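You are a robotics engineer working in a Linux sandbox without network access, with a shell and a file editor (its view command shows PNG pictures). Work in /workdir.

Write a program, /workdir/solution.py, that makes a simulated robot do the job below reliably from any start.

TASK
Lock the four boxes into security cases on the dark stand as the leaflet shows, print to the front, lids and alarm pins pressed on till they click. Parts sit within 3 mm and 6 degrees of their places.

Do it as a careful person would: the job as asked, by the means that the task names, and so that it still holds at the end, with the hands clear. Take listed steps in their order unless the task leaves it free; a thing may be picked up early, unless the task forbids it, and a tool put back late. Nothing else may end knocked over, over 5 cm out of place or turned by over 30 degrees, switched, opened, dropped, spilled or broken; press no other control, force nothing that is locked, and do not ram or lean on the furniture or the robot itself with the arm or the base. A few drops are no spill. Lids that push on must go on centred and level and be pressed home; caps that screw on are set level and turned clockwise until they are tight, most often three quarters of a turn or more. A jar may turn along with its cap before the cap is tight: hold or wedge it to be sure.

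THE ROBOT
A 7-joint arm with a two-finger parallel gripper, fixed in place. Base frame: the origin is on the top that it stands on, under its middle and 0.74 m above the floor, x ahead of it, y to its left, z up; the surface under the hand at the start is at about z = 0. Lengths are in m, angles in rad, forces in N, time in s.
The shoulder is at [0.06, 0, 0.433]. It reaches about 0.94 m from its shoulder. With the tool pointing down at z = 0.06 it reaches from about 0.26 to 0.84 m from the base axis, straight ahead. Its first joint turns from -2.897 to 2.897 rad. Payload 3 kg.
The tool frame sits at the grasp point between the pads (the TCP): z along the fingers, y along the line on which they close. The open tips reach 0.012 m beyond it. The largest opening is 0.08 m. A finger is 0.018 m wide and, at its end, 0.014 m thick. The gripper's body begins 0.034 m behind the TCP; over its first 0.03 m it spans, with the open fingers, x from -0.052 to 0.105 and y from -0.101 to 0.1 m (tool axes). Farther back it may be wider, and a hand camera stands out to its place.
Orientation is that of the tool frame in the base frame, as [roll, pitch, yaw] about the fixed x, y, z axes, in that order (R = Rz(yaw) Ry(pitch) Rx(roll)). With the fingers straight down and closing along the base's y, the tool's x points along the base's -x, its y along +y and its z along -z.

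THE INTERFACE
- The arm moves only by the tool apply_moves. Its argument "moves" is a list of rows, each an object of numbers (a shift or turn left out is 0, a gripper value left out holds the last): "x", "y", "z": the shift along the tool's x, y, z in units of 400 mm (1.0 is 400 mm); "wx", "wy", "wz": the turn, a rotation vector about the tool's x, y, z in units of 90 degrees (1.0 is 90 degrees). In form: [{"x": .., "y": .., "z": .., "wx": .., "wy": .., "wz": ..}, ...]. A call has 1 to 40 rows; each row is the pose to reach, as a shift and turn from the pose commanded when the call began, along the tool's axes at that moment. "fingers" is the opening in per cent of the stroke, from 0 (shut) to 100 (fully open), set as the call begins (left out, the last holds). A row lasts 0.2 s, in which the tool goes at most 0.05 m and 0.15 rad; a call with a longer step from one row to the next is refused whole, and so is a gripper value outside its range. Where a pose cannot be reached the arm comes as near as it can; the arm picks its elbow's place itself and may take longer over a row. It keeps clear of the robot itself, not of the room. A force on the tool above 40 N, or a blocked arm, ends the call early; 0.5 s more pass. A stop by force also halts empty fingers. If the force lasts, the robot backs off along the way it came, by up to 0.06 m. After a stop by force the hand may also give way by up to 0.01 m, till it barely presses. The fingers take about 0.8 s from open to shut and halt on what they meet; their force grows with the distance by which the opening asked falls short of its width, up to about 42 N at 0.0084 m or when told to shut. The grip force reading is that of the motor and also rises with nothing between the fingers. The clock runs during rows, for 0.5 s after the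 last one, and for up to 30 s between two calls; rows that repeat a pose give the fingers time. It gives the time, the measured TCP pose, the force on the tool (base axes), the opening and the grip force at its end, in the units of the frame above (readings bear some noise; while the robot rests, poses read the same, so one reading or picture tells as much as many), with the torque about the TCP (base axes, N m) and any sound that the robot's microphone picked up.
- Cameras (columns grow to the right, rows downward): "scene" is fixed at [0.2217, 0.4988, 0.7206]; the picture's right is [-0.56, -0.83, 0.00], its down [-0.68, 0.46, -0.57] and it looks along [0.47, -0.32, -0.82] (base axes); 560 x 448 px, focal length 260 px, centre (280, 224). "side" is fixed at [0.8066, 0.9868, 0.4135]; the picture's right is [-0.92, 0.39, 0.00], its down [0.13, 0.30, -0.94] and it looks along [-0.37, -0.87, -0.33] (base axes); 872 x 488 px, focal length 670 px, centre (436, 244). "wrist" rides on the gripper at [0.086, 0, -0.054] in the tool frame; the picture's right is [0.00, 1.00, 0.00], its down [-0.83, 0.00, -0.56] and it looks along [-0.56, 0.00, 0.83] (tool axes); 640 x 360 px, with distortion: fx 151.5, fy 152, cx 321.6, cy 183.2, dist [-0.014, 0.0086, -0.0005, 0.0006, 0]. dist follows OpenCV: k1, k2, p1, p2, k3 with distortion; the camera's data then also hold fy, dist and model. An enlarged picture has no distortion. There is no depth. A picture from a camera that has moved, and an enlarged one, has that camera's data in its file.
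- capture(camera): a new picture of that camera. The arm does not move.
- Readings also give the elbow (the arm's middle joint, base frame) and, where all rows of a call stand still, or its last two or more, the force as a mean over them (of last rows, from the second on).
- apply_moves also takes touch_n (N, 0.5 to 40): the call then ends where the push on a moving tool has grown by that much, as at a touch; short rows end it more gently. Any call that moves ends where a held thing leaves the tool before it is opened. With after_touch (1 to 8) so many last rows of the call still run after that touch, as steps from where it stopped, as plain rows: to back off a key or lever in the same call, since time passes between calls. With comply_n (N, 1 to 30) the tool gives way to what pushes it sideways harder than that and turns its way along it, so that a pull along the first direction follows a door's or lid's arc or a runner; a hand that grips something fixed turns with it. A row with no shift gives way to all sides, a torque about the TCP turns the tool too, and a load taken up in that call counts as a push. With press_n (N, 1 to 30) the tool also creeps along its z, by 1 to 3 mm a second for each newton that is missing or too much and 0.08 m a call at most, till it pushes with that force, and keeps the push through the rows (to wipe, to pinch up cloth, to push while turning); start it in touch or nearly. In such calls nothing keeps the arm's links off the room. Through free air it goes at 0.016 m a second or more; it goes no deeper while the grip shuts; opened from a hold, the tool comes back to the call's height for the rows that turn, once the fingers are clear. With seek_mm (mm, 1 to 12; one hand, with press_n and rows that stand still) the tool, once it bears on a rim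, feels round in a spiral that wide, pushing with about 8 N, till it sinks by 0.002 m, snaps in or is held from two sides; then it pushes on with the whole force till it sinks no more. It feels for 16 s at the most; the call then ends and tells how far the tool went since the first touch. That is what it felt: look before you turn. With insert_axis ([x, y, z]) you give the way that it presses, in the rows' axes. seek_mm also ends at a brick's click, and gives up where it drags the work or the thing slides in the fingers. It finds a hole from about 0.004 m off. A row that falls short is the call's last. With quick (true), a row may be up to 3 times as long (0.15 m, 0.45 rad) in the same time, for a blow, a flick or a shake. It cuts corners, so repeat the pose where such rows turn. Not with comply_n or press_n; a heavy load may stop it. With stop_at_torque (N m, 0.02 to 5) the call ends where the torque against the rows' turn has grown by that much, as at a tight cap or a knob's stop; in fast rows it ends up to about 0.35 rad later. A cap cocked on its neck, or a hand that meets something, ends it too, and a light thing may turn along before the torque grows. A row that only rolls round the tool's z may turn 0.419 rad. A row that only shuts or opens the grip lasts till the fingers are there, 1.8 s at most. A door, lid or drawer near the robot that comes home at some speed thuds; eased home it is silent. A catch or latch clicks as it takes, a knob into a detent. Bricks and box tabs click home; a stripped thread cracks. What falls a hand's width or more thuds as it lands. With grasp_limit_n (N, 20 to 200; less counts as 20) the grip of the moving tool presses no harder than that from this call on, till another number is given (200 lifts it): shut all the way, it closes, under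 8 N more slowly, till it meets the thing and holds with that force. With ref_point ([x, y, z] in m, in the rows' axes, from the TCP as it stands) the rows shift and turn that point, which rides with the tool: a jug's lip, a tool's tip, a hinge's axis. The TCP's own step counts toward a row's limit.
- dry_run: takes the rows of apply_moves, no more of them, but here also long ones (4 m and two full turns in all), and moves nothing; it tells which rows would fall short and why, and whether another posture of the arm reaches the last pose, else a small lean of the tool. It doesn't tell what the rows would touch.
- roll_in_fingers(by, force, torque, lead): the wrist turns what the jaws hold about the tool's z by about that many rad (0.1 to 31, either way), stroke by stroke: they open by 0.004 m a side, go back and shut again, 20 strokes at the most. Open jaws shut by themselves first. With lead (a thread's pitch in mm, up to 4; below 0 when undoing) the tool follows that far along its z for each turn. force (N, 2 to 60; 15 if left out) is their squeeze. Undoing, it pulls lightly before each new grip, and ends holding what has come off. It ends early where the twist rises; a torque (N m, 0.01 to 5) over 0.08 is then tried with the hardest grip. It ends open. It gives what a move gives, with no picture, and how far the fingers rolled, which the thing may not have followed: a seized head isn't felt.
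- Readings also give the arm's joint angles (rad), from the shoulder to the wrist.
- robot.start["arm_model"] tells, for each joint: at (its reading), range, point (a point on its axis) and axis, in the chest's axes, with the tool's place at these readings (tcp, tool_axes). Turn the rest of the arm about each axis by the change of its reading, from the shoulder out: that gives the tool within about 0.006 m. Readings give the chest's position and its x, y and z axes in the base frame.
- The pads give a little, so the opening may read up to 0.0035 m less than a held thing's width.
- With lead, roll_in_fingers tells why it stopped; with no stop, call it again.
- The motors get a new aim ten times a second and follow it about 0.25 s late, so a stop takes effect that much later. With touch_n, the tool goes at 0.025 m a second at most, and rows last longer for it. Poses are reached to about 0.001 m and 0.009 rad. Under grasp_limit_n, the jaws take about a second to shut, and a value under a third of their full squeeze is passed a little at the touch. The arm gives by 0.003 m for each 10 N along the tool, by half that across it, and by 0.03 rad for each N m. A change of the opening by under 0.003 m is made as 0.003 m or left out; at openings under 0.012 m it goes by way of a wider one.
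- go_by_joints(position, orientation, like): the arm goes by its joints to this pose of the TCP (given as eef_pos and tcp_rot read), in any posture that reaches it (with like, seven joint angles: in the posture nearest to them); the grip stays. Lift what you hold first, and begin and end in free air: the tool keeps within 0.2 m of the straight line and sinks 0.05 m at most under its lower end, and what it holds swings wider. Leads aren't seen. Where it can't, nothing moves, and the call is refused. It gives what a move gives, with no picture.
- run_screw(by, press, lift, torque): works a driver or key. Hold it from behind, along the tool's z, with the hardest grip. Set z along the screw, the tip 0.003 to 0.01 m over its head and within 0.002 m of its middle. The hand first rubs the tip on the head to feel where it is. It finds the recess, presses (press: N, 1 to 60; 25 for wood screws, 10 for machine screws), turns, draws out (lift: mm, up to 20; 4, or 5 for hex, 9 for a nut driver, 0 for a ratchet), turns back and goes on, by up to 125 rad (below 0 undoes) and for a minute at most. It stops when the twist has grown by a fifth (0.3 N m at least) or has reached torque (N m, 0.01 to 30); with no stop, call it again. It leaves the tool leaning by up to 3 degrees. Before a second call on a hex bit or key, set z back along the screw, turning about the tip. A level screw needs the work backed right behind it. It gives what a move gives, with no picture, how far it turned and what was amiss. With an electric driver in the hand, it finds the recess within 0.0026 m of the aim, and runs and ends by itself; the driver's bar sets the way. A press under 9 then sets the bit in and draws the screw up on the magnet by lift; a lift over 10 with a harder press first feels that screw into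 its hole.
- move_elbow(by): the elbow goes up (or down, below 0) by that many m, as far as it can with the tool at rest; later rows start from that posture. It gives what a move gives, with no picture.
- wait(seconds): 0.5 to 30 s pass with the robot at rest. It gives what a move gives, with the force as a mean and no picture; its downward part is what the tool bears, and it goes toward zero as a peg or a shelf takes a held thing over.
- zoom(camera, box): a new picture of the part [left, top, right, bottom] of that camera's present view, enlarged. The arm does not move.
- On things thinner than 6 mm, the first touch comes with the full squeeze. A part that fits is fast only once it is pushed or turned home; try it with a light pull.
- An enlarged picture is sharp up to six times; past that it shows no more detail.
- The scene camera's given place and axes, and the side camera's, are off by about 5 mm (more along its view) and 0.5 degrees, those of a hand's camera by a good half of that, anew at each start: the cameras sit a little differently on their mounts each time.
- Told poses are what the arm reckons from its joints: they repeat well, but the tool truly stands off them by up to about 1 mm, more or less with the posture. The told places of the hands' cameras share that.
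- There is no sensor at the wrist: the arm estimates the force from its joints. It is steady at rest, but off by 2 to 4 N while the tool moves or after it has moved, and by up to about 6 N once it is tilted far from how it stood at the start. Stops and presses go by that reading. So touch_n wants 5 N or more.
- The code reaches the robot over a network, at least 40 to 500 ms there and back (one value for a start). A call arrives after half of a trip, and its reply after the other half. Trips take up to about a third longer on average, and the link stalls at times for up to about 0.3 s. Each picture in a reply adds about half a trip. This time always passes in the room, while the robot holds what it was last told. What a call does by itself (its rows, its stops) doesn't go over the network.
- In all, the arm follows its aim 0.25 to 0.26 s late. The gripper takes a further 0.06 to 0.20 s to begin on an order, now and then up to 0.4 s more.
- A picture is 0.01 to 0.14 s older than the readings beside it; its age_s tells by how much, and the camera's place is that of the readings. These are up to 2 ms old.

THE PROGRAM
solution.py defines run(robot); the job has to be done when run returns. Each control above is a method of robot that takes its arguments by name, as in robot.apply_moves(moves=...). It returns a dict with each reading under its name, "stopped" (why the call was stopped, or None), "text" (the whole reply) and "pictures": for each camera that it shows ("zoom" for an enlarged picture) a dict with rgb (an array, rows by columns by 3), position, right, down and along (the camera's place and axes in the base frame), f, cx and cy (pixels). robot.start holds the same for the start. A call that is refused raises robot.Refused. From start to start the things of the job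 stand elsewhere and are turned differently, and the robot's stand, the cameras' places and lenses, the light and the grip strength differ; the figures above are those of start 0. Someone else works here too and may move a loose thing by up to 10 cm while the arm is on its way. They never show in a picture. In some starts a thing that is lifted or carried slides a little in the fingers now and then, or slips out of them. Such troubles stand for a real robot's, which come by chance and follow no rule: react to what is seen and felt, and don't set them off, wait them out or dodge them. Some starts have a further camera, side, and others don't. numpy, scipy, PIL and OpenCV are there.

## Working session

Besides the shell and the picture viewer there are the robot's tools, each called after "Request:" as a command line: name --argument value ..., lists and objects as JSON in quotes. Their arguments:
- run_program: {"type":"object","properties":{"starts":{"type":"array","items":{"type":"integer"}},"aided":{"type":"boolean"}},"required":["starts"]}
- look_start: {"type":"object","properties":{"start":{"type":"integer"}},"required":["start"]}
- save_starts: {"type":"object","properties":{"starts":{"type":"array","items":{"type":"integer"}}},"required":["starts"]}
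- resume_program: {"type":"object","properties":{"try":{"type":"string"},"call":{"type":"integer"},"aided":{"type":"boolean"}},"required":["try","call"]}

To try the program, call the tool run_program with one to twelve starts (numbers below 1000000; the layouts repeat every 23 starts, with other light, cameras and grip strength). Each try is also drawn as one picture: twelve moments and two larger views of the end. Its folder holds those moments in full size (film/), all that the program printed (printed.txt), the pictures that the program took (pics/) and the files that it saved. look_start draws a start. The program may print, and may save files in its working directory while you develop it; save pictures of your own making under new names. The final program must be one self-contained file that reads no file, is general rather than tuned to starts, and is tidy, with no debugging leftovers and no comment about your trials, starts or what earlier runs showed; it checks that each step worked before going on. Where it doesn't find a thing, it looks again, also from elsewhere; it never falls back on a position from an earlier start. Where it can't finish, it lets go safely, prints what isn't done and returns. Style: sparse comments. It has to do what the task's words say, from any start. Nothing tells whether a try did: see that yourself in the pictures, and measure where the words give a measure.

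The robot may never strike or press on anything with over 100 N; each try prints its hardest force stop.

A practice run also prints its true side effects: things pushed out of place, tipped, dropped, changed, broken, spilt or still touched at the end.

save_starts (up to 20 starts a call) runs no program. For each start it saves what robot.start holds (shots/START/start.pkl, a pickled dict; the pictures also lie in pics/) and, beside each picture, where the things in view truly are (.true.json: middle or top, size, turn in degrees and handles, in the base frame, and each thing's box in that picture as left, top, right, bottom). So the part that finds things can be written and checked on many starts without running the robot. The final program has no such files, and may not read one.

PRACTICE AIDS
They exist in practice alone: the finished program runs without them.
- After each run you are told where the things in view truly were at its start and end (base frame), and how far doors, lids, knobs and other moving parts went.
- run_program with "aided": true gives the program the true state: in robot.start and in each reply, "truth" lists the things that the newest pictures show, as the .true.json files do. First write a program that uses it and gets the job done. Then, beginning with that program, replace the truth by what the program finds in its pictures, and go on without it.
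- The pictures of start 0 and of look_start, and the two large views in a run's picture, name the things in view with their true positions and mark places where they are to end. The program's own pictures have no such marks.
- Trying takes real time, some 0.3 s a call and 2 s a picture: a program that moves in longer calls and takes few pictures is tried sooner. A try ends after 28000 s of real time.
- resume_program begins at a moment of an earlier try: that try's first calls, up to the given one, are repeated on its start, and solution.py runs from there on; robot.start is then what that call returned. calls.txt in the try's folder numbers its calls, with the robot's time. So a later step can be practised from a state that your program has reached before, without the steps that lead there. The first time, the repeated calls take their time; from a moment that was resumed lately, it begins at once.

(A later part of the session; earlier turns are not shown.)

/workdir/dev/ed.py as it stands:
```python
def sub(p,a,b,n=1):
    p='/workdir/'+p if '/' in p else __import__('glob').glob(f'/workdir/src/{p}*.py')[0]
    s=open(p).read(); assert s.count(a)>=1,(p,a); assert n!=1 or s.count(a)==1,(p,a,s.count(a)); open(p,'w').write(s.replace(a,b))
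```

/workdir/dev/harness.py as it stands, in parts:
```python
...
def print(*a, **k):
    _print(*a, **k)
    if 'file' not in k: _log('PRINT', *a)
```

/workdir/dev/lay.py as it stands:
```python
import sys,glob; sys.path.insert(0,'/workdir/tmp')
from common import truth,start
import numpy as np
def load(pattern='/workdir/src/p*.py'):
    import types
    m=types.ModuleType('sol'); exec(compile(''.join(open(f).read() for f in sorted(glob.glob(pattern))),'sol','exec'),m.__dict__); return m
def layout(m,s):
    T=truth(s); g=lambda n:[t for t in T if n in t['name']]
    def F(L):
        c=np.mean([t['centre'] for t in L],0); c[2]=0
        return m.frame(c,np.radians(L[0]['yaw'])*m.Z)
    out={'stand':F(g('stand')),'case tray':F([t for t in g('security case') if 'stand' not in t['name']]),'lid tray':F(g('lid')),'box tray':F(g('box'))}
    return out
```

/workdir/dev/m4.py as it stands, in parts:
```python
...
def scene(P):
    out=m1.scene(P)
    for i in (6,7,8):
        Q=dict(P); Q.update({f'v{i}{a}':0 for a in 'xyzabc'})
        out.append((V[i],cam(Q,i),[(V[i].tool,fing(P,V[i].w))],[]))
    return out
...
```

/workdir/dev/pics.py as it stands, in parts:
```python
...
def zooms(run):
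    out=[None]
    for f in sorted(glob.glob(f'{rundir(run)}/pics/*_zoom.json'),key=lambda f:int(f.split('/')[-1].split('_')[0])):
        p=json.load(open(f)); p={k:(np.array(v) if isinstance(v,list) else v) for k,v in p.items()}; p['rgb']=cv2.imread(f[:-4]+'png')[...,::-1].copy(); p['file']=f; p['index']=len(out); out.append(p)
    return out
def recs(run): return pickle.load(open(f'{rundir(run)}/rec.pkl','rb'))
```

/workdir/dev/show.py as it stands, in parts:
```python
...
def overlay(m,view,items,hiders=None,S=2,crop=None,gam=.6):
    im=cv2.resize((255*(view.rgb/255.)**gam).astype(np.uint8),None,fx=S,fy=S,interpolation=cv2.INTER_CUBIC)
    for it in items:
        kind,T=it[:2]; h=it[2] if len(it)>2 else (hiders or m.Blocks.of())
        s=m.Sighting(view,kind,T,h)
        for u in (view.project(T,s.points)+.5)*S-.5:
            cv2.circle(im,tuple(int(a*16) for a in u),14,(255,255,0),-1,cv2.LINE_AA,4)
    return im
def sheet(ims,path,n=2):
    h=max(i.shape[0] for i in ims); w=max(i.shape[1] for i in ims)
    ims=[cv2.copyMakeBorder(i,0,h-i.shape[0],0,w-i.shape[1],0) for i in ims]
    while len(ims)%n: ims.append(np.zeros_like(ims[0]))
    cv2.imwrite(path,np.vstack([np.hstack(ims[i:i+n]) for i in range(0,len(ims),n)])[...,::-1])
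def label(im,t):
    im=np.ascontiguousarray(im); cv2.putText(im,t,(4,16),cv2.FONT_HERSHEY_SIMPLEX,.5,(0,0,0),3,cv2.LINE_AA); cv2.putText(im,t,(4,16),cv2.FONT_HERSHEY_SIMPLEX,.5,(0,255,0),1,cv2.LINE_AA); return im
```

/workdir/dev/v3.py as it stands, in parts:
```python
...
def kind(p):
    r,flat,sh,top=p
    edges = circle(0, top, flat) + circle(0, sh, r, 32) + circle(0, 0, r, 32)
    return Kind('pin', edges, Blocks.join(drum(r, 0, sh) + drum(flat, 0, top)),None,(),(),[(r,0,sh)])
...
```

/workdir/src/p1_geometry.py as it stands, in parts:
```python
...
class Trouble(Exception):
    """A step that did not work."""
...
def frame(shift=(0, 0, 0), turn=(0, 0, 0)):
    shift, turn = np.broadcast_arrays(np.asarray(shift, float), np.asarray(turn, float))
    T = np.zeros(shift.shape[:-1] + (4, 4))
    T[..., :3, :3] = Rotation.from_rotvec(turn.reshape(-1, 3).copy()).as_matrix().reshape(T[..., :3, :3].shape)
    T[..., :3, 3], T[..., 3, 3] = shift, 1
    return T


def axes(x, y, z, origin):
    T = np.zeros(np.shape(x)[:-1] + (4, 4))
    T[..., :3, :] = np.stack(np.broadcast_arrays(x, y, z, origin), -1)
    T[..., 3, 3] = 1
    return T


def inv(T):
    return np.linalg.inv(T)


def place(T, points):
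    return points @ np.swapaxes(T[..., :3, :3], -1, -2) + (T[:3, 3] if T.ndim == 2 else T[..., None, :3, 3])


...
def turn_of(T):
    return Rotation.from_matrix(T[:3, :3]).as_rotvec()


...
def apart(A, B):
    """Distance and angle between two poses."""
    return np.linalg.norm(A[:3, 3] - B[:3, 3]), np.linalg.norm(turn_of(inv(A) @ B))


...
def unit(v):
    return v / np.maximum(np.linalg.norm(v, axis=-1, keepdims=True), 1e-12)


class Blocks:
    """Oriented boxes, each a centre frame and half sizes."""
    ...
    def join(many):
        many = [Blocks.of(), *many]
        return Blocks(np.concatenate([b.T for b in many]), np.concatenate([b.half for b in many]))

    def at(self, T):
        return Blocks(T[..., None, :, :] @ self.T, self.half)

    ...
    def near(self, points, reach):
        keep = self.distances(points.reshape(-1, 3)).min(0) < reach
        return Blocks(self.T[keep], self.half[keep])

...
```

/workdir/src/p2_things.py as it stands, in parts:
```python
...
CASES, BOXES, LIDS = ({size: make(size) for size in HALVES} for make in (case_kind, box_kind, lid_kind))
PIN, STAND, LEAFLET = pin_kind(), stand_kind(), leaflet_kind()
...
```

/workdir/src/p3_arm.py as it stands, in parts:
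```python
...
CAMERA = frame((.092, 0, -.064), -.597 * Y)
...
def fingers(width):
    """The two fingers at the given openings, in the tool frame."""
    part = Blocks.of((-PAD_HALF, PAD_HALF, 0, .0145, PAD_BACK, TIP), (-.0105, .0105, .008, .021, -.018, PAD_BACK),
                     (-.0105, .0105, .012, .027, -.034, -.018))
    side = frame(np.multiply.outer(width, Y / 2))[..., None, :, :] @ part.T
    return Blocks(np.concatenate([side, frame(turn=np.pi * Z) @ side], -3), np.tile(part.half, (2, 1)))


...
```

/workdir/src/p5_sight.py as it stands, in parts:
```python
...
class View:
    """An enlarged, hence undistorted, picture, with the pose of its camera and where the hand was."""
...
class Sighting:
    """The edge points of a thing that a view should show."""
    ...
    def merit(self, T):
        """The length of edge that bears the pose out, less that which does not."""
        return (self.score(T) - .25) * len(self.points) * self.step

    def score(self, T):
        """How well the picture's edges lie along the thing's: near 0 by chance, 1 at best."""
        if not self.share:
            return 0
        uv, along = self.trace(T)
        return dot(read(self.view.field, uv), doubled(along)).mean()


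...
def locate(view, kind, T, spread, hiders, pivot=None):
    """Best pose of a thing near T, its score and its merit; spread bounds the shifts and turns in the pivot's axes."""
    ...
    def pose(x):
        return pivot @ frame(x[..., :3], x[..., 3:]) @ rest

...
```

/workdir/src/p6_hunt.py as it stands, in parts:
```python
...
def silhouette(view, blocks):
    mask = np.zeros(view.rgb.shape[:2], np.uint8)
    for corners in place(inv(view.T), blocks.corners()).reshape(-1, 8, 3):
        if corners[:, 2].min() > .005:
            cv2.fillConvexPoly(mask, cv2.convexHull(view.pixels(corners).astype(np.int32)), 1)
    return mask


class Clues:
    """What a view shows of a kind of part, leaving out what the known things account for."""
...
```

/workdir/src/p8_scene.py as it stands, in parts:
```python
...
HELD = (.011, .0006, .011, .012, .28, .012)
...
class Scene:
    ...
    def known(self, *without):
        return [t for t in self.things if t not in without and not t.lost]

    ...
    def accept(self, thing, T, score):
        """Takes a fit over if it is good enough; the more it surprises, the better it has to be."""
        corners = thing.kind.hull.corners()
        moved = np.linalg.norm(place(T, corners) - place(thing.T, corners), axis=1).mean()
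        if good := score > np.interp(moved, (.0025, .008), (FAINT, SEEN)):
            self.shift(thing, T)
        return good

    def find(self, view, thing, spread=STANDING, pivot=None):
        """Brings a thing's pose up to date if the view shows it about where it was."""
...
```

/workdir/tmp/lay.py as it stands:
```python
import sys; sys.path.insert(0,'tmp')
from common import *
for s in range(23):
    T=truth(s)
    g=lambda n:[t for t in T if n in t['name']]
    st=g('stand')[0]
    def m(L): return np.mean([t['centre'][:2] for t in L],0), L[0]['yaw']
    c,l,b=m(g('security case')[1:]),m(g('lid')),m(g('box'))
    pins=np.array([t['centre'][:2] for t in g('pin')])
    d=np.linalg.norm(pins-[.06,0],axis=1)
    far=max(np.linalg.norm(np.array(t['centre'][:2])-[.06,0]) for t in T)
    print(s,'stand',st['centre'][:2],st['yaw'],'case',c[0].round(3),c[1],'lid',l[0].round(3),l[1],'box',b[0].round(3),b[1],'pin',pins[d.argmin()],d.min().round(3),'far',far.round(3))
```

```bash
cd /workdir && cat dev/harness.py dev/main.py dev/fake.py dev/fakes.sh dev/sum.sh dev/lg.sh dev/t14.py dev/view.py dev/ed.py dev/build.sh; ls runs | tail -30
```

```text
# ======== development harness
import pickle as _pk, time as _time
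_LOG = open('log.txt', 'w'); _REC = []; _Z = [0]
np.set_printoptions(suppress=True, linewidth=200)
def _log(*a):
    print(*a, file=_LOG); _LOG.flush()
def _d(A, B):
    D = inv(A) @ B
    return np.r_[D[:3, 3] * 1e3, turn_of(D) * 1e3].round(1)
def _w(A, B):
    return np.r_[(B - A)[:3, 3] * 1e3, turn_of(B @ inv(A)) * 1e3].round(1)
class _Robot:
    def __init__(s, r): s.r = r; s.start = r.start; s.Refused = r.Refused; s.n = 0; s.last = r.start; s.truth = r.start.get('truth')
    def __getattr__(s, name):
        def call(**kw):
            s.n += 1
            try: rep = getattr(s.r, name)(**kw)
            except s.r.Refused as e:
                _log(f'  #{s.n} {name} REFUSED', e); raise
            if name == 'zoom':
                _Z[0] += 1; s.truth = rep.get('truth')
                rep['pictures']['zoom']['index'] = _Z[0]
            elif 'time_s' in rep:
                s.last = rep
                extra = [l for l in rep['text'].split('\n') if l.split(':')[0] not in ('time_s', 'eef_pos', 'tcp_rot', 'wrist_force', 'ft_torque', 'grip_width', 'gripper_force', 'joint angles', 'elbow', 'chest position', 'chest axes', 'mean force', 'stopped') and not l.startswith(('joints allow', 'stops so far', 'hardest press'))]
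                if extra or rep['stopped']: _log(f'  #{s.n} EXTRA', rep['stopped'], extra)
            return rep
        return call
_follow, _swing, _locate, _vinit = Arm.follow, Arm.swing, locate, View.__init__
def _f(self, poses, opening=None, **o):
    ok = None
    try:
        ok = _follow(self, poses, opening, **o)
        return ok
    finally:
        _log(f'  #{self.robot.n} t{self.robot.last["time_s"]:.0f} n{len(poses)} z{poses[-1][2,3]*1e3:.1f}', '' if opening is None else f'o{opening*1e3:.0f}', '' if ok else 'FAIL', _w(poses[-1], self.T), 'F', self.force.round(0), f'w{self.width*1e3:.1f}', *o.values())
def _s(self, q):
    try: _swing(self, q)
    finally: _log(f'  #{self.robot.n} t{self.robot.last["time_s"]:.0f} swing', (self.T[:3,3]*1e3).round(), q.round(1), 'dq', np.abs(q - self.q).max().round(2), f'w{self.width*1e3:.1f}')
def _vi(self, picture, correction=np.eye(4), hand=Blocks.of()):
    _vinit(self, picture, correction, hand); self.index = picture.get('index'); self.correction = correction
def locate(view, kind, T, spread, hiders, pivot=None):
    R, score = _locate(view, kind, T, spread, hiders, pivot)
    P = T if pivot is None else pivot
    _log(f'  see[{view.index}] {kind.name} {score:.2f}', _d(P, R @ inv(T) @ P), f'f{view.f:.0f}', (R[:3, 3]*1e3).round(1), round(np.degrees(yaw_of(R)), 1))
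    _REC.append(dict(index=view.index, correction=view.correction, kind=kind.name, T=T, R=R, score=score, spread=spread, hiders=(hiders.T, hiders.half), pivot=pivot, edges=kind.edges, solids=(kind.solids.T, kind.solids.half), rounds=kind.rounds))
    return R, score
Arm.follow, Arm.swing, View.__init__ = _f, _s, _vi
def _wrap(cls, name, fmt):
    old = getattr(cls, name)
    def new(self, *a, **k):
        t0 = _time.process_time(); _log(f'{name}', fmt(self, *a, **k)); r = old(self, *a, **k); dt = _time.process_time() - t0
        if dt > 2: _log(f'  ({name} cpu {dt:.1f})')
        return r
    setattr(cls, name, new)
_wrap(Job, 'pick', lambda s, p: f'{p.part.kind.name} cost {p.cost:.2f} tcp {(p.grip[:3, 3] * 1e3).round()} x {p.grip[:3, 0].round(2)}' + ('' if p.step.final else f' ASIDE up {p.step.home()[2, :3].round(1)} at {(p.step.home()[:3, 3] * 1e3).round()}'))
_wrap(Job, 'put', lambda s, *a: '')
_wrap(Scene, 'review', lambda s, *a: '')
_wrap(Planner, 'regrasp', lambda s, p, *a: f'{p.kind.name} direct {a[1].cost if len(a) > 1 else None}')
_wrap(Job, 'push_home', lambda s, p, *a: p.kind.name)
_wrap(Scene, 'search_round', lambda s, p, c, *a: f'{p.kind.name} {(c * 1e3).round()}')
_hunt = hunt; _HUNTS = []
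def hunt(clues, kind, solids, centre, radius, ceiling, guesses):
    t0 = _time.process_time(); T, score = _hunt(clues, kind, solids, centre, radius, ceiling, guesses)
    _log(f'  HUNT {[c.view.index for c in clues]} {kind.name} {score:.2f} at', (place(T, kind.hull.T[0, :3, 3]) * 1e3).round(), 'up', T[2, :3].round(2), f'ceil {ceiling:.3f} cpu {_time.process_time() - t0:.0f}')
    for c in clues:
        _REC.append(dict(index=c.view.index, correction=c.view.correction, kind=kind.name, T=T, R=T, score=score, hiders=(c.hiders.T, c.hiders.half), edges=kind.edges, solids=(kind.solids.T, kind.solids.half), rounds=kind.rounds, hand=(c.view.hand.T, c.view.hand.half), hunt=(centre, radius, ceiling, guesses), state=_state(_JOB[0]), pivot=None))
    return T, score
_JOB = []; _jinit = Job.__init__
def _ji(self, robot):
    _jinit(self, robot); _JOB.append(self)
Job.__init__ = _ji
_KINDS = {k.name: k for k in [*ORDER, STAND, LEAFLET, *TRAYS]}
_STATES = {}
def _state(job):
    sc = job.scene
    return dict(things=[(t.kind.name, t.T.tolist(), sc.things.index(t.seat) if t.seat else None, {k: v for k, v in vars(t).items() if isinstance(v, (bool, int))}) for t in sc.things], correction=sc.correction.tolist(), mount=sc.mount.tolist())
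def _restore(job, st):
    sc = job.scene; sc.things = [Thing(_KINDS[n], np.array(T)) for n, T, _, _ in st['things']]
    for t, (_, _, k, flags) in zip(sc.things, st['things']):
        t.seat = None if k is None else sc.things[k]; vars(t).update(flags)
    sc.correction, sc.mount = np.array(st['correction']), np.array(st['mount'])
    sc.stand, sc.leaflet = sc.things[:2]; sc.trays = {t.kind.name: t for t in sc.things if t.kind in TRAYS}
_advance = Job.advance
def _adv(self):
    _STATES[self.arm.robot.n] = _state(self); _log(f'== advance after call {self.arm.robot.n}')
    return _advance(self)
Job.advance = _adv
_print = print
def print(*a, **k):
    _print(*a, **k)
    if 'file' not in k: _log('PRINT', *a)
_run = run
def run(robot):
    try: _run(_Robot(robot))
    finally:
        _log('correction', _d(np.eye(4), _JOB[-1].scene.correction))
        _pk.dump(_REC, open('rec.pkl', 'wb')); _pk.dump(_STATES, open('states.pkl', 'wb'))
"""kinematic stand-in for the robot, to catch exceptions and try the planner: no vision"""
import sys,time; sys.path.insert(0,'/workdir/dev')
from lay import *
import os
D=f'/tmp/fk{os.getpid()}'; os.makedirs(D,exist_ok=True); os.chdir(D)
import types
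def go(s):
    m=types.ModuleType('sol'); exec(compile(open('/workdir/solution.py').read(),'/workdir/solution.py','exec'),m.__dict__)
    Rot=m.Rotation
    class R:
        class Refused(Exception): pass
        def __init__(r):
            r.start=dict(start(s)); r.start['truth']=truth(s); r.q=np.array(r.start['joint angles']); r.T=m.forward(r.q)[0]; r.w=.08; r.t=0; r.last_open=.08
        def rep(r,text=''): return dict(eef_pos=r.T[:3,3],tcp_rot=Rot.from_matrix(r.T[:3,:3]).as_euler('xyz'),wrist_force=np.zeros(3),grip_width=r.w,stopped=None,text=text or 'time_s: 0',time_s=r.t,**{'joint angles':r.q})
        def apply_moves(r,moves,fingers=None,**k):
            assert 1<=len(moves)<=40
            T0=r.T; P=T0
            for mv in moves:
                T=T0@m.frame([mv[a]*.4 for a in 'xyz'],[mv['w'+a]*np.pi/2 for a in 'xyz']); d,a=m.apart(P,T); assert d<.05 and a<.15,(d,a); P=T
                q=m.track(T,r.q)
                if q is None or np.abs(q-r.q).max()>.6: print('   unreachable row',T[:3,3].round(3)); break
                r.q,r.T=q,T; r.t+=.2
            r.t+=.8
            if fingers is None and 'touch_n' not in k and len(moves)<=3 and moves[-1]['z']>.005: return r.rep('heard: snap')
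            if fingers is not None:
                r.w=fingers*.0008 if fingers else r.hold(); r.last_open=r.w
            return r.rep()
        def hold(r): return r.last_open-.012 if r.last_open<.0799 else .072
        def go_by_joints(r,position,orientation,like):
            r.t+=1.2+np.abs(r.q-like).max()*1.3; r.q=np.array(like); r.T=m.forward(r.q)[0]; return r.rep()
        def zoom(r,camera,box):
            r.t+=.6; p=dict(r.start['pictures']['wrist']); p['rgb']=p['rgb'][:20,:20]; return dict(pictures=dict(zoom=p),text='')
    m._locate=lambda view,kind,T,*a:(T,1); m.Scene.calibrate=lambda *a:True
    LL=layout(m,s); LL['leaflet']=LL['lid tray']@m.frame((.1,.075,0))
    def seek(self,root,*a): self.shift(root,LL[root.kind.name]); return 1
    m.Scene.seek=seek
    m.View.__init__.__globals__['edge_field']=lambda im:(im[...,:2],1)
    r=R(); t0=time.time()
    m._print=lambda *a,**k: print(*a,**k) if 'file' in k or not str(a[0]).startswith('All') else None
    m.run(r); out=''
    L=open('log.txt').read().split('\n'); open(f'/tmp/fk/log{s}.txt','w').write('\n'.join(L))
    print(s,out,'robot s',round(r.t),'cpu',round(time.time()-t0),'swings',sum('swing' in l for l in L),' '.join(l.split('cost ')[1].split()[0]+'A'*('ASIDE' in l) for l in L if 'cost ' in l),flush=True)
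for s in map(int,sys.argv[1:]): go(s)
#!/bin/bash
export OMP_NUM_THREADS=1 OPENBLAS_NUM_THREADS=1
cd /workdir; echo "$@" | tr ' ' '\n' | xargs -P2 -n1 timeout 280 python3 dev/fake.py 2>&1 | grep -v '^done\|^TROUBLE'
#!/bin/bash
# sum.sh RUN : events only
for r in "$@"; do echo "=== $r"; grep -n 'PRINT\|HUNT\|EXTRA\|REFUSED\|^pick\|^regrasp\|^push_home\|^search_round\|^review\|^correction' /workdir/runs/$r/log.txt | sed "s/'stops so far[^']*',\? \?//; s/'hardest press[^']*',\? \?//" | grep -v "EXTRA None \['heard: snap',\? \?\]\|EXTRA None \[\]" | sed 's/; commanded pose is now the measured one//; s/ tcp \[.*\] x \[[^]]*\]//' | cut -c1-${W:-150} | head -${N:-70}; done
#!/bin/bash
sed -n "$2" /workdir/runs/$1/log.txt | sed "s/'stops so far[^']*',\? \?//; s/'hardest press[^']*',\? \?//; s/; the commanded pose is now the measured one//" | grep -v 'EXTRA None \[\]' | cut -c1-${W:-170}
from lay import *; from pics import *
m=load(); np.set_printoptions(precision=1,suppress=True,linewidth=200)
FIRM=(.002,.0006,.002,.004,.004,.004)
for run in sys.argv[1:]:
    Zs=zooms(run); out=[]
    for r in recs(run):
        if r.get('spread') is None or tuple(r['spread'])!=m.HELD: continue
        v=m.View(Zs[r['index']],r['correction']); kind=m.Kind('',r['edges'],m.Blocks(*r['solids']),rounds=r['rounds']); P=r['pivot']; h=m.Blocks(*r['hiders'])
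        d=lambda R:(D:=m.inv(P)@R@m.inv(r['T'])@P,np.r_[D[[0,2],3]*1e3,m.turn_of(D)[1]*1e3])[1]
        a,b=[m.locate(v,kind,r['T'],s,h,P) for s in (FIRM,m.HELD)]
        if abs(d(b[0])[2])>20 or abs(d(r['R'])[2])>20 or b[2]>1.06*a[2] or np.abs(d(a[0])-d(b[0]))[:2].max()>1.2:
            print(run,r['index'],r['kind'],'old',d(r['R']),'firm',d(a[0]),f'{a[1]:.2f} {a[2]:.3f}','wide',d(b[0]),f'{b[1]:.2f} {b[2]:.3f} x{b[2]/max(a[2],1e-3):.2f}',flush=True)
"""view.py RUN index...  : the program's zooms with its fits"""
from lay import *; from pics import *; from show import *
m=load(); KINDS={k.name:k for k in [*m.CASES.values(),*m.BOXES.values(),*m.LIDS.values(),m.PIN,m.STAND,m.LEAFLET,*m.TRAYS]}
Zs=zooms(sys.argv[1]); R=recs(sys.argv[1]); ims=[]
for a in sys.argv[2:]:
    i=int(a.rstrip('r')); rs=[r for r in R if r['index']==i]
    v=m.View(Zs[i],rs[0]['correction'] if rs else np.eye(4))
    ims.append(label(overlay(m,v,[] if a[-1]=='r' else [(m.Kind('',r['edges'],m.Blocks(*r['solids']),rounds=r['rounds']),r['R'],m.Blocks(*r['hiders'])) for r in rs if r['score']>float(__import__('os').environ.get('TH',0))][-12:],S=1),f'{i} '+' '.join(f"{r['kind']} {r['score']:.2f}" for r in rs[-3:])))
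sheet(ims,'/workdir/tmp/a.png',2)
def sub(p,a,b,n=1):
    p='/workdir/'+p if '/' in p else __import__('glob').glob(f'/workdir/src/{p}*.py')[0]
    s=open(p).read(); assert s.count(a)>=1,(p,a); assert n!=1 or s.count(a)==1,(p,a,s.count(a)); open(p,'w').write(s.replace(a,b))
#!/bin/bash
# build.sh final | dev [extra files]
cd /workdir
if [ "$1" = final ]; then cat src/p*.py > solution.py; else shift; cat src/p*.py dev/harness.py "$@" > solution.py; fi
python3 -c "import ast;ast.parse(open('solution.py').read())" && wc -l solution.py
003_start0
004_start22
005_start3
006_start0
007_start0
007_start1
007_start7
008_start1
008_start13
008_start2
008_start3
008_start7
008_start9
009_start10
009_start5
009_start6
009_start8
010_start0
010_start2
010_start3
010_start7
011_start0
012_start10
012_start12
012_start13
012_start14
012_start16
012_start9
013_start12
```

```bash
cd /workdir && cat dev/main.py; dev/build.sh final; cd dev; python3 t14.py 012_start9 ; python3 view.py 012_start9 36 56 56r 73; N=60 ./sum.sh 012_start9
```

```text
_run = run
def run(robot):
    try: _run(_Robot(robot))
    finally:
        _log('correction', _d(np.eye(4), _JOB[-1].scene.correction))
        _pk.dump(_REC, open('rec.pkl', 'wb')); _pk.dump(_STATES, open('states.pkl', 'wb'))
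1718 solution.py
012_start9 36 tall box old [  -2.4    2.7 -192.7] firm [ 0.1  0.3 -0.2] 0.73 0.172 wide [  -2.4    2.7 -192.7] 0.83 0.207 x1.20
012_start9 37 tall box old [-4.   2.  -4.7] firm [-2.4  1.1  0. ] 0.80 0.199 wide [-4.   2.  -4.7] 0.80 0.197 x0.99
012_start9 56 tall box old [  -2.1    2.3 -193.1] firm [-1.5  0.7 -0.4] 0.32 0.026 wide [  -2.1    2.3 -193.1] 0.87 0.224 x8.59
012_start9 73 tall box old [  0.3   0.2 -70.7] firm [-0.9  1.2  0. ] 0.79 0.089 wide [-1.3  1.5 21.1] 0.75 0.108 x1.22
012_start9 74 tall box old [  0.7  -1.4 106.9] firm [ 0.9 -0.7  0.1] 0.79 0.079 wide [  0.7  -1.4 106.9] 0.91 0.230 x2.91
012_start9 88 tall box old [ 0.3  0.3 14.1] firm [ 0.5 -0.1  0.1] 0.77 0.139 wide [  1.5  -1.6 -47.4] 0.71 0.165 x1.18
012_start9 100 wide lid old [ -1.4   2.5 -42.3] firm [-0.8  0.1  0.3] 0.72 0.210 wide [ -1.4   2.5 -42.3] 0.74 0.215 x1.02
012_start9 103 tall lid old [  1.3  -0.2 -46. ] firm [-0.2  1.  -0.3] 0.70 0.138 wide [-2.2  1.6 75.4] 0.71 0.159 x1.15
=== 012_start9
66:review 
104:pick wide case cost 1.06
127:pick wide case cost 0.93
145:pick wide lid cost 0.11 ASIDE up [0. 0. 1.] at [501. 179.  23.]
158:  #67 EXTRA stopped in row 3: the force on the tool changed by as much as was asked; the commanded pose now lies on the row's line, as far along a
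164:pick wide lid cost 0.27 ASIDE up [-0.  0.  1.] at [457. 138.  21.]
184:pick tall case cost 0.80
193:  #94 go_by_joints REFUSED it found no way there; nothing moved
194:  #96 go_by_joints REFUSED it found no way there; nothing moved
206:pick tall case cost 0.19
220:  #118 EXTRA stopped in row 3: the force on the tool changed by as much as was asked; the commanded pose now lies on the row's line, as far along 
226:pick tall box cost 1.04
241:  #134 EXTRA stopped in row 2: the force on the tool changed by as much as was asked; the commanded pose now lies on the row's line, as far along 
243:PRINT the tall box jams
256:PRINT the tall box did not end in its place
260:search_round tall box [  12. -465.    0.]
267:  HUNT [39, 40, 41] tall box 0.83 at [  15. -447.   43.] up [-0. -0.  1.] ceil 0.045 cpu 12
270:  HUNT [42, 43] tall box 0.87 at [  14. -447.   43.] up [ 0. -0. -1.] ceil 0.015 cpu 9
274:review 
305:pick tall box cost 0.79
328:pick tall box cost 1.03
346:  #202 EXTRA stopped in row 2: the force on the tool changed by as much as was asked; the commanded pose now lies on the row's line, as far along 
348:PRINT the tall box jams
361:PRINT the tall box did not end in its place
365:search_round tall box [  12. -465.    0.]
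372:  HUNT [59, 60, 61] tall box 0.82 at [  14. -450.   43.] up [-0.  0.  1.] ceil 0.045 cpu 12
375:  HUNT [62, 63] tall box 0.86 at [  13. -450.   43.] up [-0. -0. -1.] ceil 0.015 cpu 9
379:review 
413:pick tall box cost 1.34
427:  #247 EXTRA stopped in row 3: the force on the tool changed by as much as was asked; the commanded pose now lies on the row's line, as far along 
429:PRINT the tall box jams
445:review 
477:pick tall box cost 1.97
499:pick wide box cost 2.29
529:pick wide box cost 1.51
551:pick wide lid cost 1.09
560:  #337 go_by_joints REFUSED it found no way there; nothing moved
561:  #339 go_by_joints REFUSED it found no way there; nothing moved
562:  #340 go_by_joints REFUSED it found no way there; nothing moved
577:pick wide lid cost 0.34
599:pick tall lid cost 0.85
620:pick tall lid cost 1.09
642:pick pin cost 4.43
653:  #412 go_by_joints REFUSED it found no way there; nothing moved
654:  #414 go_by_joints REFUSED it found no way there; nothing moved
656:  #417 go_by_joints REFUSED it found no way there; nothing moved
657:  #419 go_by_joints REFUSED it found no way there; nothing moved
658:  #421 go_by_joints REFUSED it found no way there; nothing moved
659:  #422 go_by_joints REFUSED it found no way there; nothing moved
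660:  #423 EXTRA None ["out of reach, approached as far as the arm can: row 9 (row 9: the arm would meet the robot's body; short by 0.005 m and 0.017 
662:  #424 go_by_joints REFUSED it found no way there; nothing moved
663:  #425 EXTRA None ["out of reach, approached as far as the arm can: row 5 (row 5: the arm would meet the robot's body; short by 0.005 m and 0.017 
666:  #426 EXTRA None ["out of reach, approached as far as the arm can: row 1 (row 1: the arm would meet the robot's body; short by 0.006 m and 0.0 ra
668:PRINT the arm fell short of its aim
671:PRINT no place to set the pin down
674:PRINT no place to set the pin down
677:PRINT no place to set the pin down
680:PRINT no place to set the pin down
683:PRINT no place to set the pin down
686:PRINT no place to set the pin down
```

View /workdir/tmp/a.png

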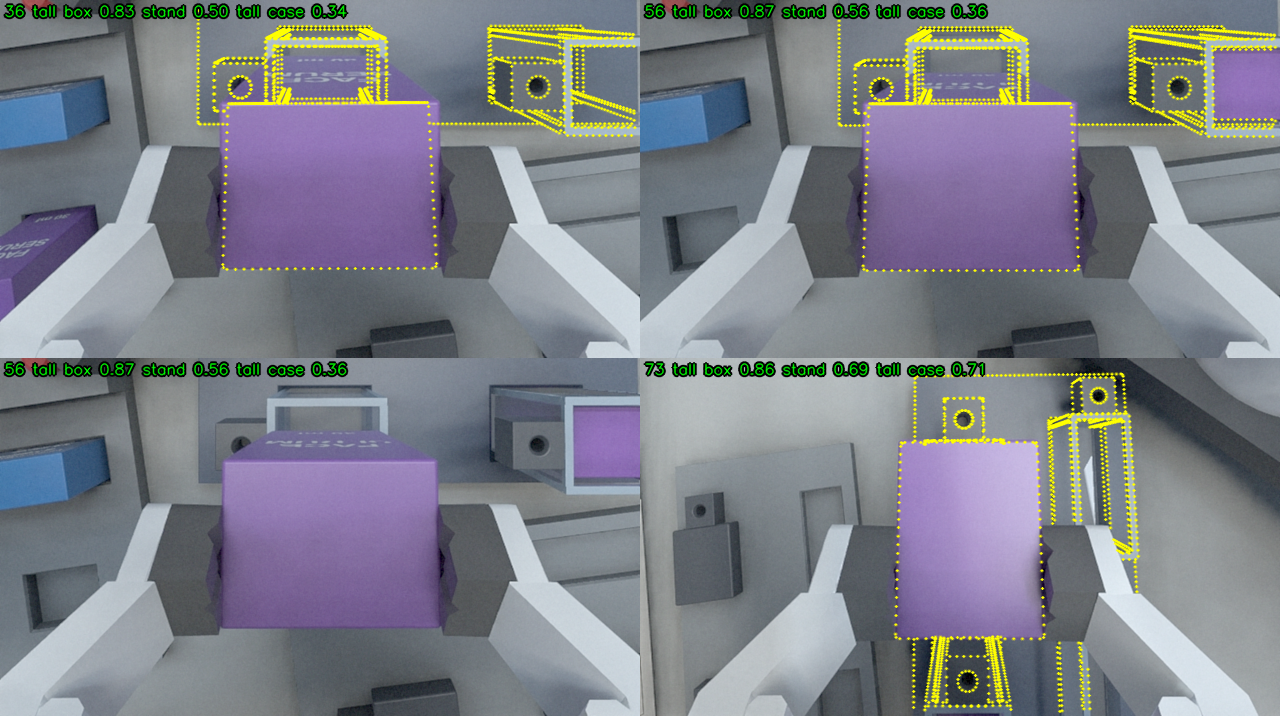

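```bash
cd /workdir/dev && python3 - <<'E'
from ed import sub
sub('p5','''    def merit(self, T):
        """The length of edge that bears the pose out, less that which does not."""
        return (self.score(T) - .25) * len(self.points) * self.step

''','')
sub('p5','"""Best pose of a thing near T, its score and its merit;','"""Best pose of a thing near T, and its score;')
sub('p5','return T, 0, 0','return T, 0')
sub('p5','''found.append((pose(x), sighting.score(pose(x)), Sighting(view, kind, pose(x), hiders).merit(pose(x))))
    return max(found, key=lambda f: f[2], default=(T, 0, 0))''','''found.append((pose(x), sighting.score(pose(x))))
    return max(found, key=lambda f: f[1], default=(T, 0))''')
sub('p6','''    def print_match(''','''    def contrast(self, kind, T):
        """How much more of the part's colour lies just inside its outline than just outside."""
        mask, bare = silhouette(self.view, kind.solids.at(T)), silhouette(self.view, self.view.hand) == 0
        depths = [cv2.distanceTransform(side, cv2.DIST_L2, 3) for side in (mask, 1 - mask)]
        inside, outside = (self.tint[bare & (depth > 1.5) & (depth < 7)] for depth in depths)
        return (inside.sum() - outside.sum()) / max(len(inside), len(outside), 1)

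    def print_match(''')
E
cd ..; dev/build.sh final; cat > dev/t15.py <<'E'
from lay import *; from pics import *; from show import *
import time
m=load(); np.set_printoptions(precision=1,suppress=True,linewidth=200)
ims=[]
for run in sys.argv[1:]:
    Zs=zooms(run); out=[]
    for r in recs(run):
        if r.get('spread') is None or tuple(r['spread'])!=m.HELD or 'box' not in r['kind']: continue
        P=r['pivot']; kind=m.BOXES[r['kind'].split()[0]]; h=m.Blocks(*r['hiders'])
        w=float(np.abs((m.inv(P)@r['T'])[1,:3])@kind.hull.half[0]*2)
        v=m.View(Zs[r['index']],r['correction'],m.Blocks.join([m.fingers(w-.001),m.HAND_FRONT]).at(P))
        d=lambda R:(D:=m.inv(P)@R@m.inv(r['T'])@P,np.r_[D[[0,2],3]*1e3,m.turn_of(D)[1]*1e3])[1]
        t0=time.time(); c=m.Clues(v,kind,[])
        fits=[m.locate(v,kind,P@m.frame(turn=a*m.Y)@m.inv(P)@r['T'],(*m.HELD[:4],.03,m.HELD[5]),h,P) for a in np.arange(-.25,.26,.05)]
        tot=[f[1]+2*c.contrast(kind,f[0])-.5*abs(d(f[0])[2])*1e-3 for f in fits]; k=np.argmax(tot); b=fits[k]
        other=max(t for t,f in zip(tot,fits) if abs(d(f[0])[2]-d(b[0])[2])>30)
        eye=m.place(m.inv(r['T']),v.T[:3,3]); half=kind.hull.half[0]; vis=np.max((np.abs(eye[:2])-half[:2])/(eye[2]-half[2]))
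        print(run,r['index'],r['kind'],f'vis {vis:.2f}','old',d(r['R']),'new',d(b[0]),f'{b[1]:.2f} c{c.contrast(kind,b[0]):.2f} lead {tot[k]-other:.2f} t{time.time()-t0:.1f}',flush=True)
        if abs(d(b[0])[2]-d(r['R'])[2])>12: ims.append(label(overlay(m,v,[(kind,b[0],h)],S=1),f"{run} {r['index']}"))
if ims: sheet(ims[:8],'/workdir/tmp/a.png',2)
E
cd dev; python3 t15.py 012_start{9,10,12,13,14,16} 008_start{1,2,3,7,9,13} 009_start{5,6,8,10} | cut -c4-
```

```text
1721 solution.py
_start9 36 tall box vis 0.13 old [  -2.4    2.7 -192.7] new [ 0.6  0.1 -7. ] 0.73 c0.81 lead 0.49 t0.7
_start9 37 tall box vis -0.01 old [-4.   2.  -4.7] new [ -0.4  -1.5 194.3] 0.87 c0.91 lead 0.74 t0.5
_start9 53 tall box vis 0.36 old [ 0.7 -0.5  3.5] new [ 0.7 -0.5  3.4] 0.79 c0.98 lead 0.97 t0.6
_start9 56 tall box vis 0.13 old [  -2.1    2.3 -193.1] new [ -0.6   1.1 -72. ] 0.72 c0.77 lead 0.40 t0.7
_start9 57 tall box vis -0.00 old [-4.   2.5 -5.4] new [ -0.6  -0.6 171.3] 0.85 c0.92 lead 0.70 t0.5
_start9 73 tall box vis -0.03 old [  0.3   0.2 -70.7] new [ 0.4 -0.6 35. ] 0.86 c0.90 lead 0.22 t0.6
_start9 74 tall box vis -0.07 old [  0.7  -1.4 106.9] new [ 0.7 -1.  51.5] 0.85 c0.94 lead 0.04 t0.4
_start9 88 tall box vis 2.02 old [ 0.3  0.3 14.1] new [0.6 0.  7.5] 0.74 c0.84 lead 0.03 t0.3
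_start9 91 wide box vis 1.21 old [-0.5  2.1 -9.1] new [-0.5  2.1 -8.7] 0.71 c0.58 lead 0.19 t0.3
_start9 94 wide box vis 0.96 old [-1.8  1.2 -2. ] new [-1.7  1.3 -3.8] 0.80 c0.85 lead 0.23 t0.3
_start10 29 tall box vis 1.13 old [-0.   1.4  1. ] new [-0.1  1.4  1. ] 0.65 c0.91 lead 0.09 t0.3
_start10 32 tall box vis 0.53 old [-1.4  0.1 -1.2] new [-1.4  0.1 -1.3] 0.75 c0.94 lead 0.52 t0.4
_start10 35 wide box vis 0.15 old [ 0.6  0.8 -2.8] new [ 0.6  0.8 -1.6] 0.68 c0.79 lead 0.11 t0.4
_start10 38 wide box vis 0.77 old [-1.4  2.1 -1.9] new [-1.5  2.1 -1.7] 0.76 c0.88 lead 0.27 t0.3
_start12 26 tall box vis 0.33 old [-1.1  1.1  6.2] new [-1.2  1.1  5.9] 0.75 c0.98 lead 0.76 t0.4
_start12 29 tall box vis 0.68 old [-1.4  1.2  0.5] new [-1.4  1.2  0.5] 0.73 c0.95 lead 0.21 t0.4
_start12 32 wide box vis 0.17 old [-0.5  1.6 -3. ] new [-0.5  1.6 -2.7] 0.72 c0.87 lead 0.42 t0.4
_start12 35 wide box vis 0.79 old [-1.5  1.6 -8.6] new [-1.6  1.6 -7.6] 0.78 c0.96 lead 0.30 t0.4
_start13 47 tall box vis 0.31 old [ -1.3   4.7 -13.6] new [ -1.3   4.7 -14.3] 0.84 c0.97 lead 0.46 t0.6
_start13 50 tall box vis 0.32 old [0.6 0.6 2.1] new [0.6 0.6 2. ] 0.82 c0.79 lead 0.46 t0.4
_start13 53 wide box vis 0.06 old [  0.2   1.  -10.3] new [-0.2  0.9  0.8] 0.69 c0.72 lead 0.14 t0.4
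_start13 56 wide box vis 0.26 old [-0.8  1.5  3.1] new [-0.8  1.5  2.9] 0.82 c0.81 lead 0.06 t0.4
_start14 27 tall box vis 1.20 old [ 0.1  0.6 -6.6] new [-1.1  0.8 10.7] 0.76 c0.96 lead 0.05 t0.3
_start14 30 tall box vis 0.71 old [-0.6  0.3  1.1] new [-0.6  0.3  1.1] 0.85 c0.98 lead 0.47 t0.4
_start14 33 wide box vis 0.36 old [-1.2  1.  -2. ] new [-1.2  1.  -1.9] 0.86 c0.88 lead 0.27 t0.4
_start14 36 wide box vis 0.76 old [ -1.8   1.9 -11. ] new [ -1.8   1.9 -10.1] 0.88 c0.88 lead 0.09 t0.5
_start16 23 tall box vis 1.17 old [ 0.3  0.8 -3.4] new [ 0.3  0.8 -3.1] 0.73 c0.93 lead 0.23 t0.3
_start16 40 tall box vis -0.06 old [ -1.2  -1.3 -18.6] new [ -0.9  -2.8 -35.5] 0.83 c0.90 lead 0.15 t0.4
_start16 43 tall box vis 0.63 old [-0.8  1.3 -0.9] new [-0.8  1.3 -1. ] 0.77 c0.97 lead 0.65 t0.3
_start16 46 wide box vis 0.17 old [-0.2  0.7 -5.5] new [ -0.3   0.9 -11.2] 0.75 c0.87 lead 0.16 t0.4
_start16 49 wide box vis 0.79 old [-0.5  1.3 -5.6] new [-0.6  1.2 -1.7] 0.78 c0.95 lead 0.08 t0.4
```

```bash
cd /workdir/dev && python3 - <<'E'
from ed import sub
sub('p4','''                + (.15 * (1 - x[0]) if kind is not PIN else 1. * (dips[0] < .01)))
''','''                + (.15 * (1 - x[0]) if kind is not PIN else 1. * (dips[0] < .01)))
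        if kind.patches:
            # How a box leans in the fingers shows only if the camera sees one of its sides.
            eye = place(axes(x, y, z, tcp), CAMERA[:3, 3]) - (low + high) / 2
            cost += 1.5 * (1 - np.clip((np.abs(eye) - size / 2)[:2].max() / np.linalg.norm(eye) / .3, 0, 1)) ** 2
''')
sub('p8','''    def align(self''','''    def find_held(self, view, part):
        """The same for the part in the fingers, where it may have slid or swung."""
        kind, tool, expected = part.kind, self.arm.T, part.T
        if not kind.patches:
            return self.find(view, part, HELD, tool)
        clues, spread = Clues(view, kind, self.known(part)), (*HELD[:4], .03, HELD[5])
        hiders = clues.hiders.near(np.linspace(view.T[:3, 3], expected[:3, 3], 6), .16)
        fits = [locate(view, kind, T, spread, hiders, tool) for T in tool @ frame(turn=np.outer(np.arange(-.25, .26, .05), Y)) @ inv(tool) @ expected]
        T, score = max(fits, key=lambda f: f[1] + 2 * clues.contrast(kind, f[0]) - .5 * apart(f[0], expected)[1])
        # A box's distance shows poorly, but what slides in the fingers goes down rather than sideways.
        pad = place(inv(expected) @ tool, .004 * Z)
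        ray, shift = unit(place(T, pad) - view.T[:3, 3]), place(T, pad) - place(expected, pad)
        return self.accept(part, frame(ray * np.clip(-shift[:2] @ ray[:2] / (ray[:2] @ ray[:2] + .04), -.0045, .002)) @ T, score)

    def align(self''')
sub('p9','''        part.T = expected = arm.T @ self.held
''','''        part.T = arm.T @ self.held
''')
sub('p9','''        if not scene.find(view, part, HELD, arm.T) and step.final:
            raise Trouble(f'the {part.kind.name} is not seen in the fingers')
        if part.kind in BOXES.values():
            # A box's distance shows poorly, but what slides in the fingers goes down rather than sideways.
            pad = place(inv(self.held), .004 * Z)
            ray, shift = unit(place(part.T, pad) - view.T[:3, 3]), place(part.T, pad) - place(expected, pad)
            part.T = frame(ray * np.clip(-shift[:2] @ ray[:2] / (ray[:2] @ ray[:2] + .04), -.0045, .002)) @ part.T
''','''        if not scene.find_held(view, part) and step.final:
            raise Trouble(f'the {part.kind.name} is not seen in the fingers')
''')
E
cd ..; dev/lg.sh 012_start9 '226,259p;642,672p'
```

```text
pick tall box cost 1.04 tcp [ 0.  7. 92.] x [-0.   -0.82  0.57]
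  #122 t251 swing [ 124. -344.  136.] [-0.8  0.4 -0.4  2.5 -0.2  0.8 -0.3] dq 0.02 w51.7
  see[35] tall box 0.82 [-0.4 -0.1 -0.4  0.5 -1.4 -6.5] f602 [ 119.7 -338.8    3.6] -135.3
  #124 t252 n2 z115.6 o53  [ 0.6  0.3 -0.2  2.2 -1.7 -2.1] F [ 1.  0. -1.] w51.7
  #125 t254 n5 z95.6   [ 0.  -0.  -0.4  2.2 -1.7 -2.1] F [ 0.  1. -2.] w51.7 9
  #126 t255 n1 z95.6 o0  [ 0.  -0.  -0.4  2.2 -1.7 -2.1] F [ 0.  1. -2.] w40.7
put 
  #127 t264 n11 z323.6   [ 0.1 -0.2 -0.1  2.2 -1.7 -2.1] F [ 1.  1. -3.] w40.7
  #129 t270 swing [259. -92. 446.] [-2.6  1.2  2.2  2.6 -0.3  1.8  1.2] dq 0.01 w40.7
  #130 t272 n11 z225.8   [ 0.3 -0.1 -0.2  3.   0.6  4.2] F [ 1.  1. -3.] w40.7
  see[36] tall box 0.83 [  -2.4   -0.1    2.7    3.6 -192.7   -2.3] f486 [ 265.6 -101.4  130.5] -143.1
  see[36] stand 0.50 [ 0.   0.1 -0.2  1.1 -0.8  2.4] f486 [275.3 -22.1  -1.4] -143.4
  see[36] tall case 0.34 [-0.2  0.1  0.1  0.6 -0.1 -1.9] f486 [255.2 -86.9   6.8] -143.5
  #132 t275 n4 z206.2   [-0.6  0.3 -0.3 -1.8 -2.2  5.7] F [ 1.  0. -3.] w40.7
  #133 t276 n5 z198.2   [ 0.  -0.3 -0.4  0.6 -2.1  1.2] F [ 1.  2. -2.] w40.7 8
  #134 EXTRA stopped in row 2: the force on the tool changed by as much as was asked; the commanded pose now lies on the row's line, as far along as the tool got ["stoppe
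  #134 t277 n15 z126.7  FAIL [-0.2  0.1 70.9 -0.2 -1.   4.7] F [ 0. -1.  0.] w40.7 10
PRINT the tall box jams
  #135 t278 n1 z197.6   [ 0.1 -0.2  0.1 -0.8 -2.3 -1.4] F [ 0. -1. -1.] w40.7
== advance after call 135
put 
  #136 t284 n6 z305.6   [-0.4 -0.2 -0.6 -0.8 -2.3 -2.4] F [ 0.  1. -2.] w40.7
  #138 t289 swing [  11. -472.  338.] [-1.6  0.4 -0.1  1.8  0.1  1.8 -0. ] dq 0.04 w40.7
  #139 t291 n11 z118.5   [-0.2  0.4 -0.1  4.5 -0.5  0.1] F [ 2.  1. -2.] w40.7
  see[37] tall box 0.80 [-4.   0.2  2.   0.3 -4.7 -0.9] f488 [  11.4 -465.9   20.7] 171.6
  #141 t293 n2 z98.4   [-0.1  0.1 -0.1 -0.2 -0.3  0.9] F [ 1.  0. -2.] w40.7
  #142 t294 n4 z92.4   [ 0.3  0.4 -0.2 -0.2 -0.3  0.9] F [ 2. -0. -2.] w40.7 8
  #143 t295 n1 z92.4 o53  [ 0.3  0.4 -0.3 -0.2 -0.3  0.9] F [ 1. -0. -1.] w53.6
  #144 t296 n3 z132.4   [-0.8  0.   0.1 -2.2  0.   0.9] F [ 2.  1. -2.] w53.6
  see[38] tall box 0.14 [-0.5 -6.5 -0.2  0.2 -0.   3.5] f600 [  13.  -458.6   -0.2] 171.8
PRINT the tall box did not end in its place
  #146 t297 n1 z132.4   [-0.7 -0.2 -0.1 -0.2 -0.3  0.9] F [ 1.  1. -2.] w53.6
== advance after call 146
  #147 t299 n4 z179.9   [ 0.2  0.1 -0.1 -2.2  0.   0.9] F [ 1.  0. -1.] w53.6
pick pin cost 4.43 tcp [ 0.  0. 17.] x [ 0.71  0.52 -0.47]
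  #403 t880 n5 z259.9   [-0.5 -0.5  0.5  0.7 -3.3 -0.9] F [ 1. -0. -1.] w80.2
  #405 t888 swing [  -0. -254.  274.] [-1.7 -0.3 -0.1  2.8 -0.1  1.1 -3.1] dq 0.01 w80.2
  #406 t890 n8 z113.7 o31  [ 0.1  0.2 -0.1  3.2 -0.9  0.7] F [ 2. -0. -0.] w31.2
  see[108] pin 0.77 [ 1.6  1.1 -0.5  0.1  0.  -0. ] f603 [  -0.4 -255.3   36.4] -134.9
  #408 t891 n3 z73.2 o31  [-0.1  0.  -0.3  1.3 -0.5  0.7] F [-0.  0. -0.] w31.2
  #409 t893 n5 z53.2   [-0.3 -0.3 -0.1  1.3 -0.5  0.7] F [ 1. -1.  4.] w31.2 9
  #410 t894 n1 z53.2 o0  [-0.3 -0.3 -0.1  1.3 -0.5  0.7] F [ 1. -1.  2.] w17.5
  (pick cpu 10.6)
put 
  #411 t899 n4 z116.2   [ 0.1  0.9 -0.4  1.3 -0.5  0.7] F [ 1. -0. -2.] w17.5
  #412 go_by_joints REFUSED it found no way there; nothing moved
  #414 go_by_joints REFUSED it found no way there; nothing moved
  #416 t904 swing [ 127. -372.  185.] [-1.2  0.2  0.1  2.8  1.2 -0.2 -1.2] dq 0.09 w17.1
  #417 go_by_joints REFUSED it found no way there; nothing moved
  #419 go_by_joints REFUSED it found no way there; nothing moved
  #421 go_by_joints REFUSED it found no way there; nothing moved
  #422 go_by_joints REFUSED it found no way there; nothing moved
  #423 EXTRA None ["out of reach, approached as far as the arm can: row 9 (row 9: the arm would meet the robot's body; short by 0.005 m and 0.017 rad)"]
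  #423 t910 n11 z181.8   [  3.6 -13.3  -1.9  20.7 -16.1  60.2] F [ 1. -2. -0.] w17.1
  #424 go_by_joints REFUSED it found no way there; nothing moved
  #425 EXTRA None ["out of reach, approached as far as the arm can: row 5 (row 5: the arm would meet the robot's body; short by 0.005 m and 0.017 rad)"]
  #425 t912 n14 z189.7   [ 19.8 -58.4  -9.9  93.4 -62.7 257.7] F [ 0. -1. -1.] w17.1
  #425 t912 swing [ 185. -110.  180.] [-0.3  0.3  0.4  2.8  2.7 -0.6  0.2] dq 0.25 w17.1
  #426 EXTRA None ["out of reach, approached as far as the arm can: row 1 (row 1: the arm would meet the robot's body; short by 0.006 m and 0.0 rad)"]
  #426 t913 n3 z164.7   [ 19.8 -58.5  15.   93.4 -62.7 257.7] F [ 0. -1. -1.] w17.1
PRINT the arm fell short of its aim
  #427 t913 n1 z179.7   [ 0.  0.  0. -0.  0.  0.] F [-0. -1. -1.] w17.1
== advance after call 427
PRINT no place to set the pin down
  #428 t914 n1 z179.7   [ 0.  0.  0. -0.  0.  0.] F [-0. -1. -1.] w17.1
```

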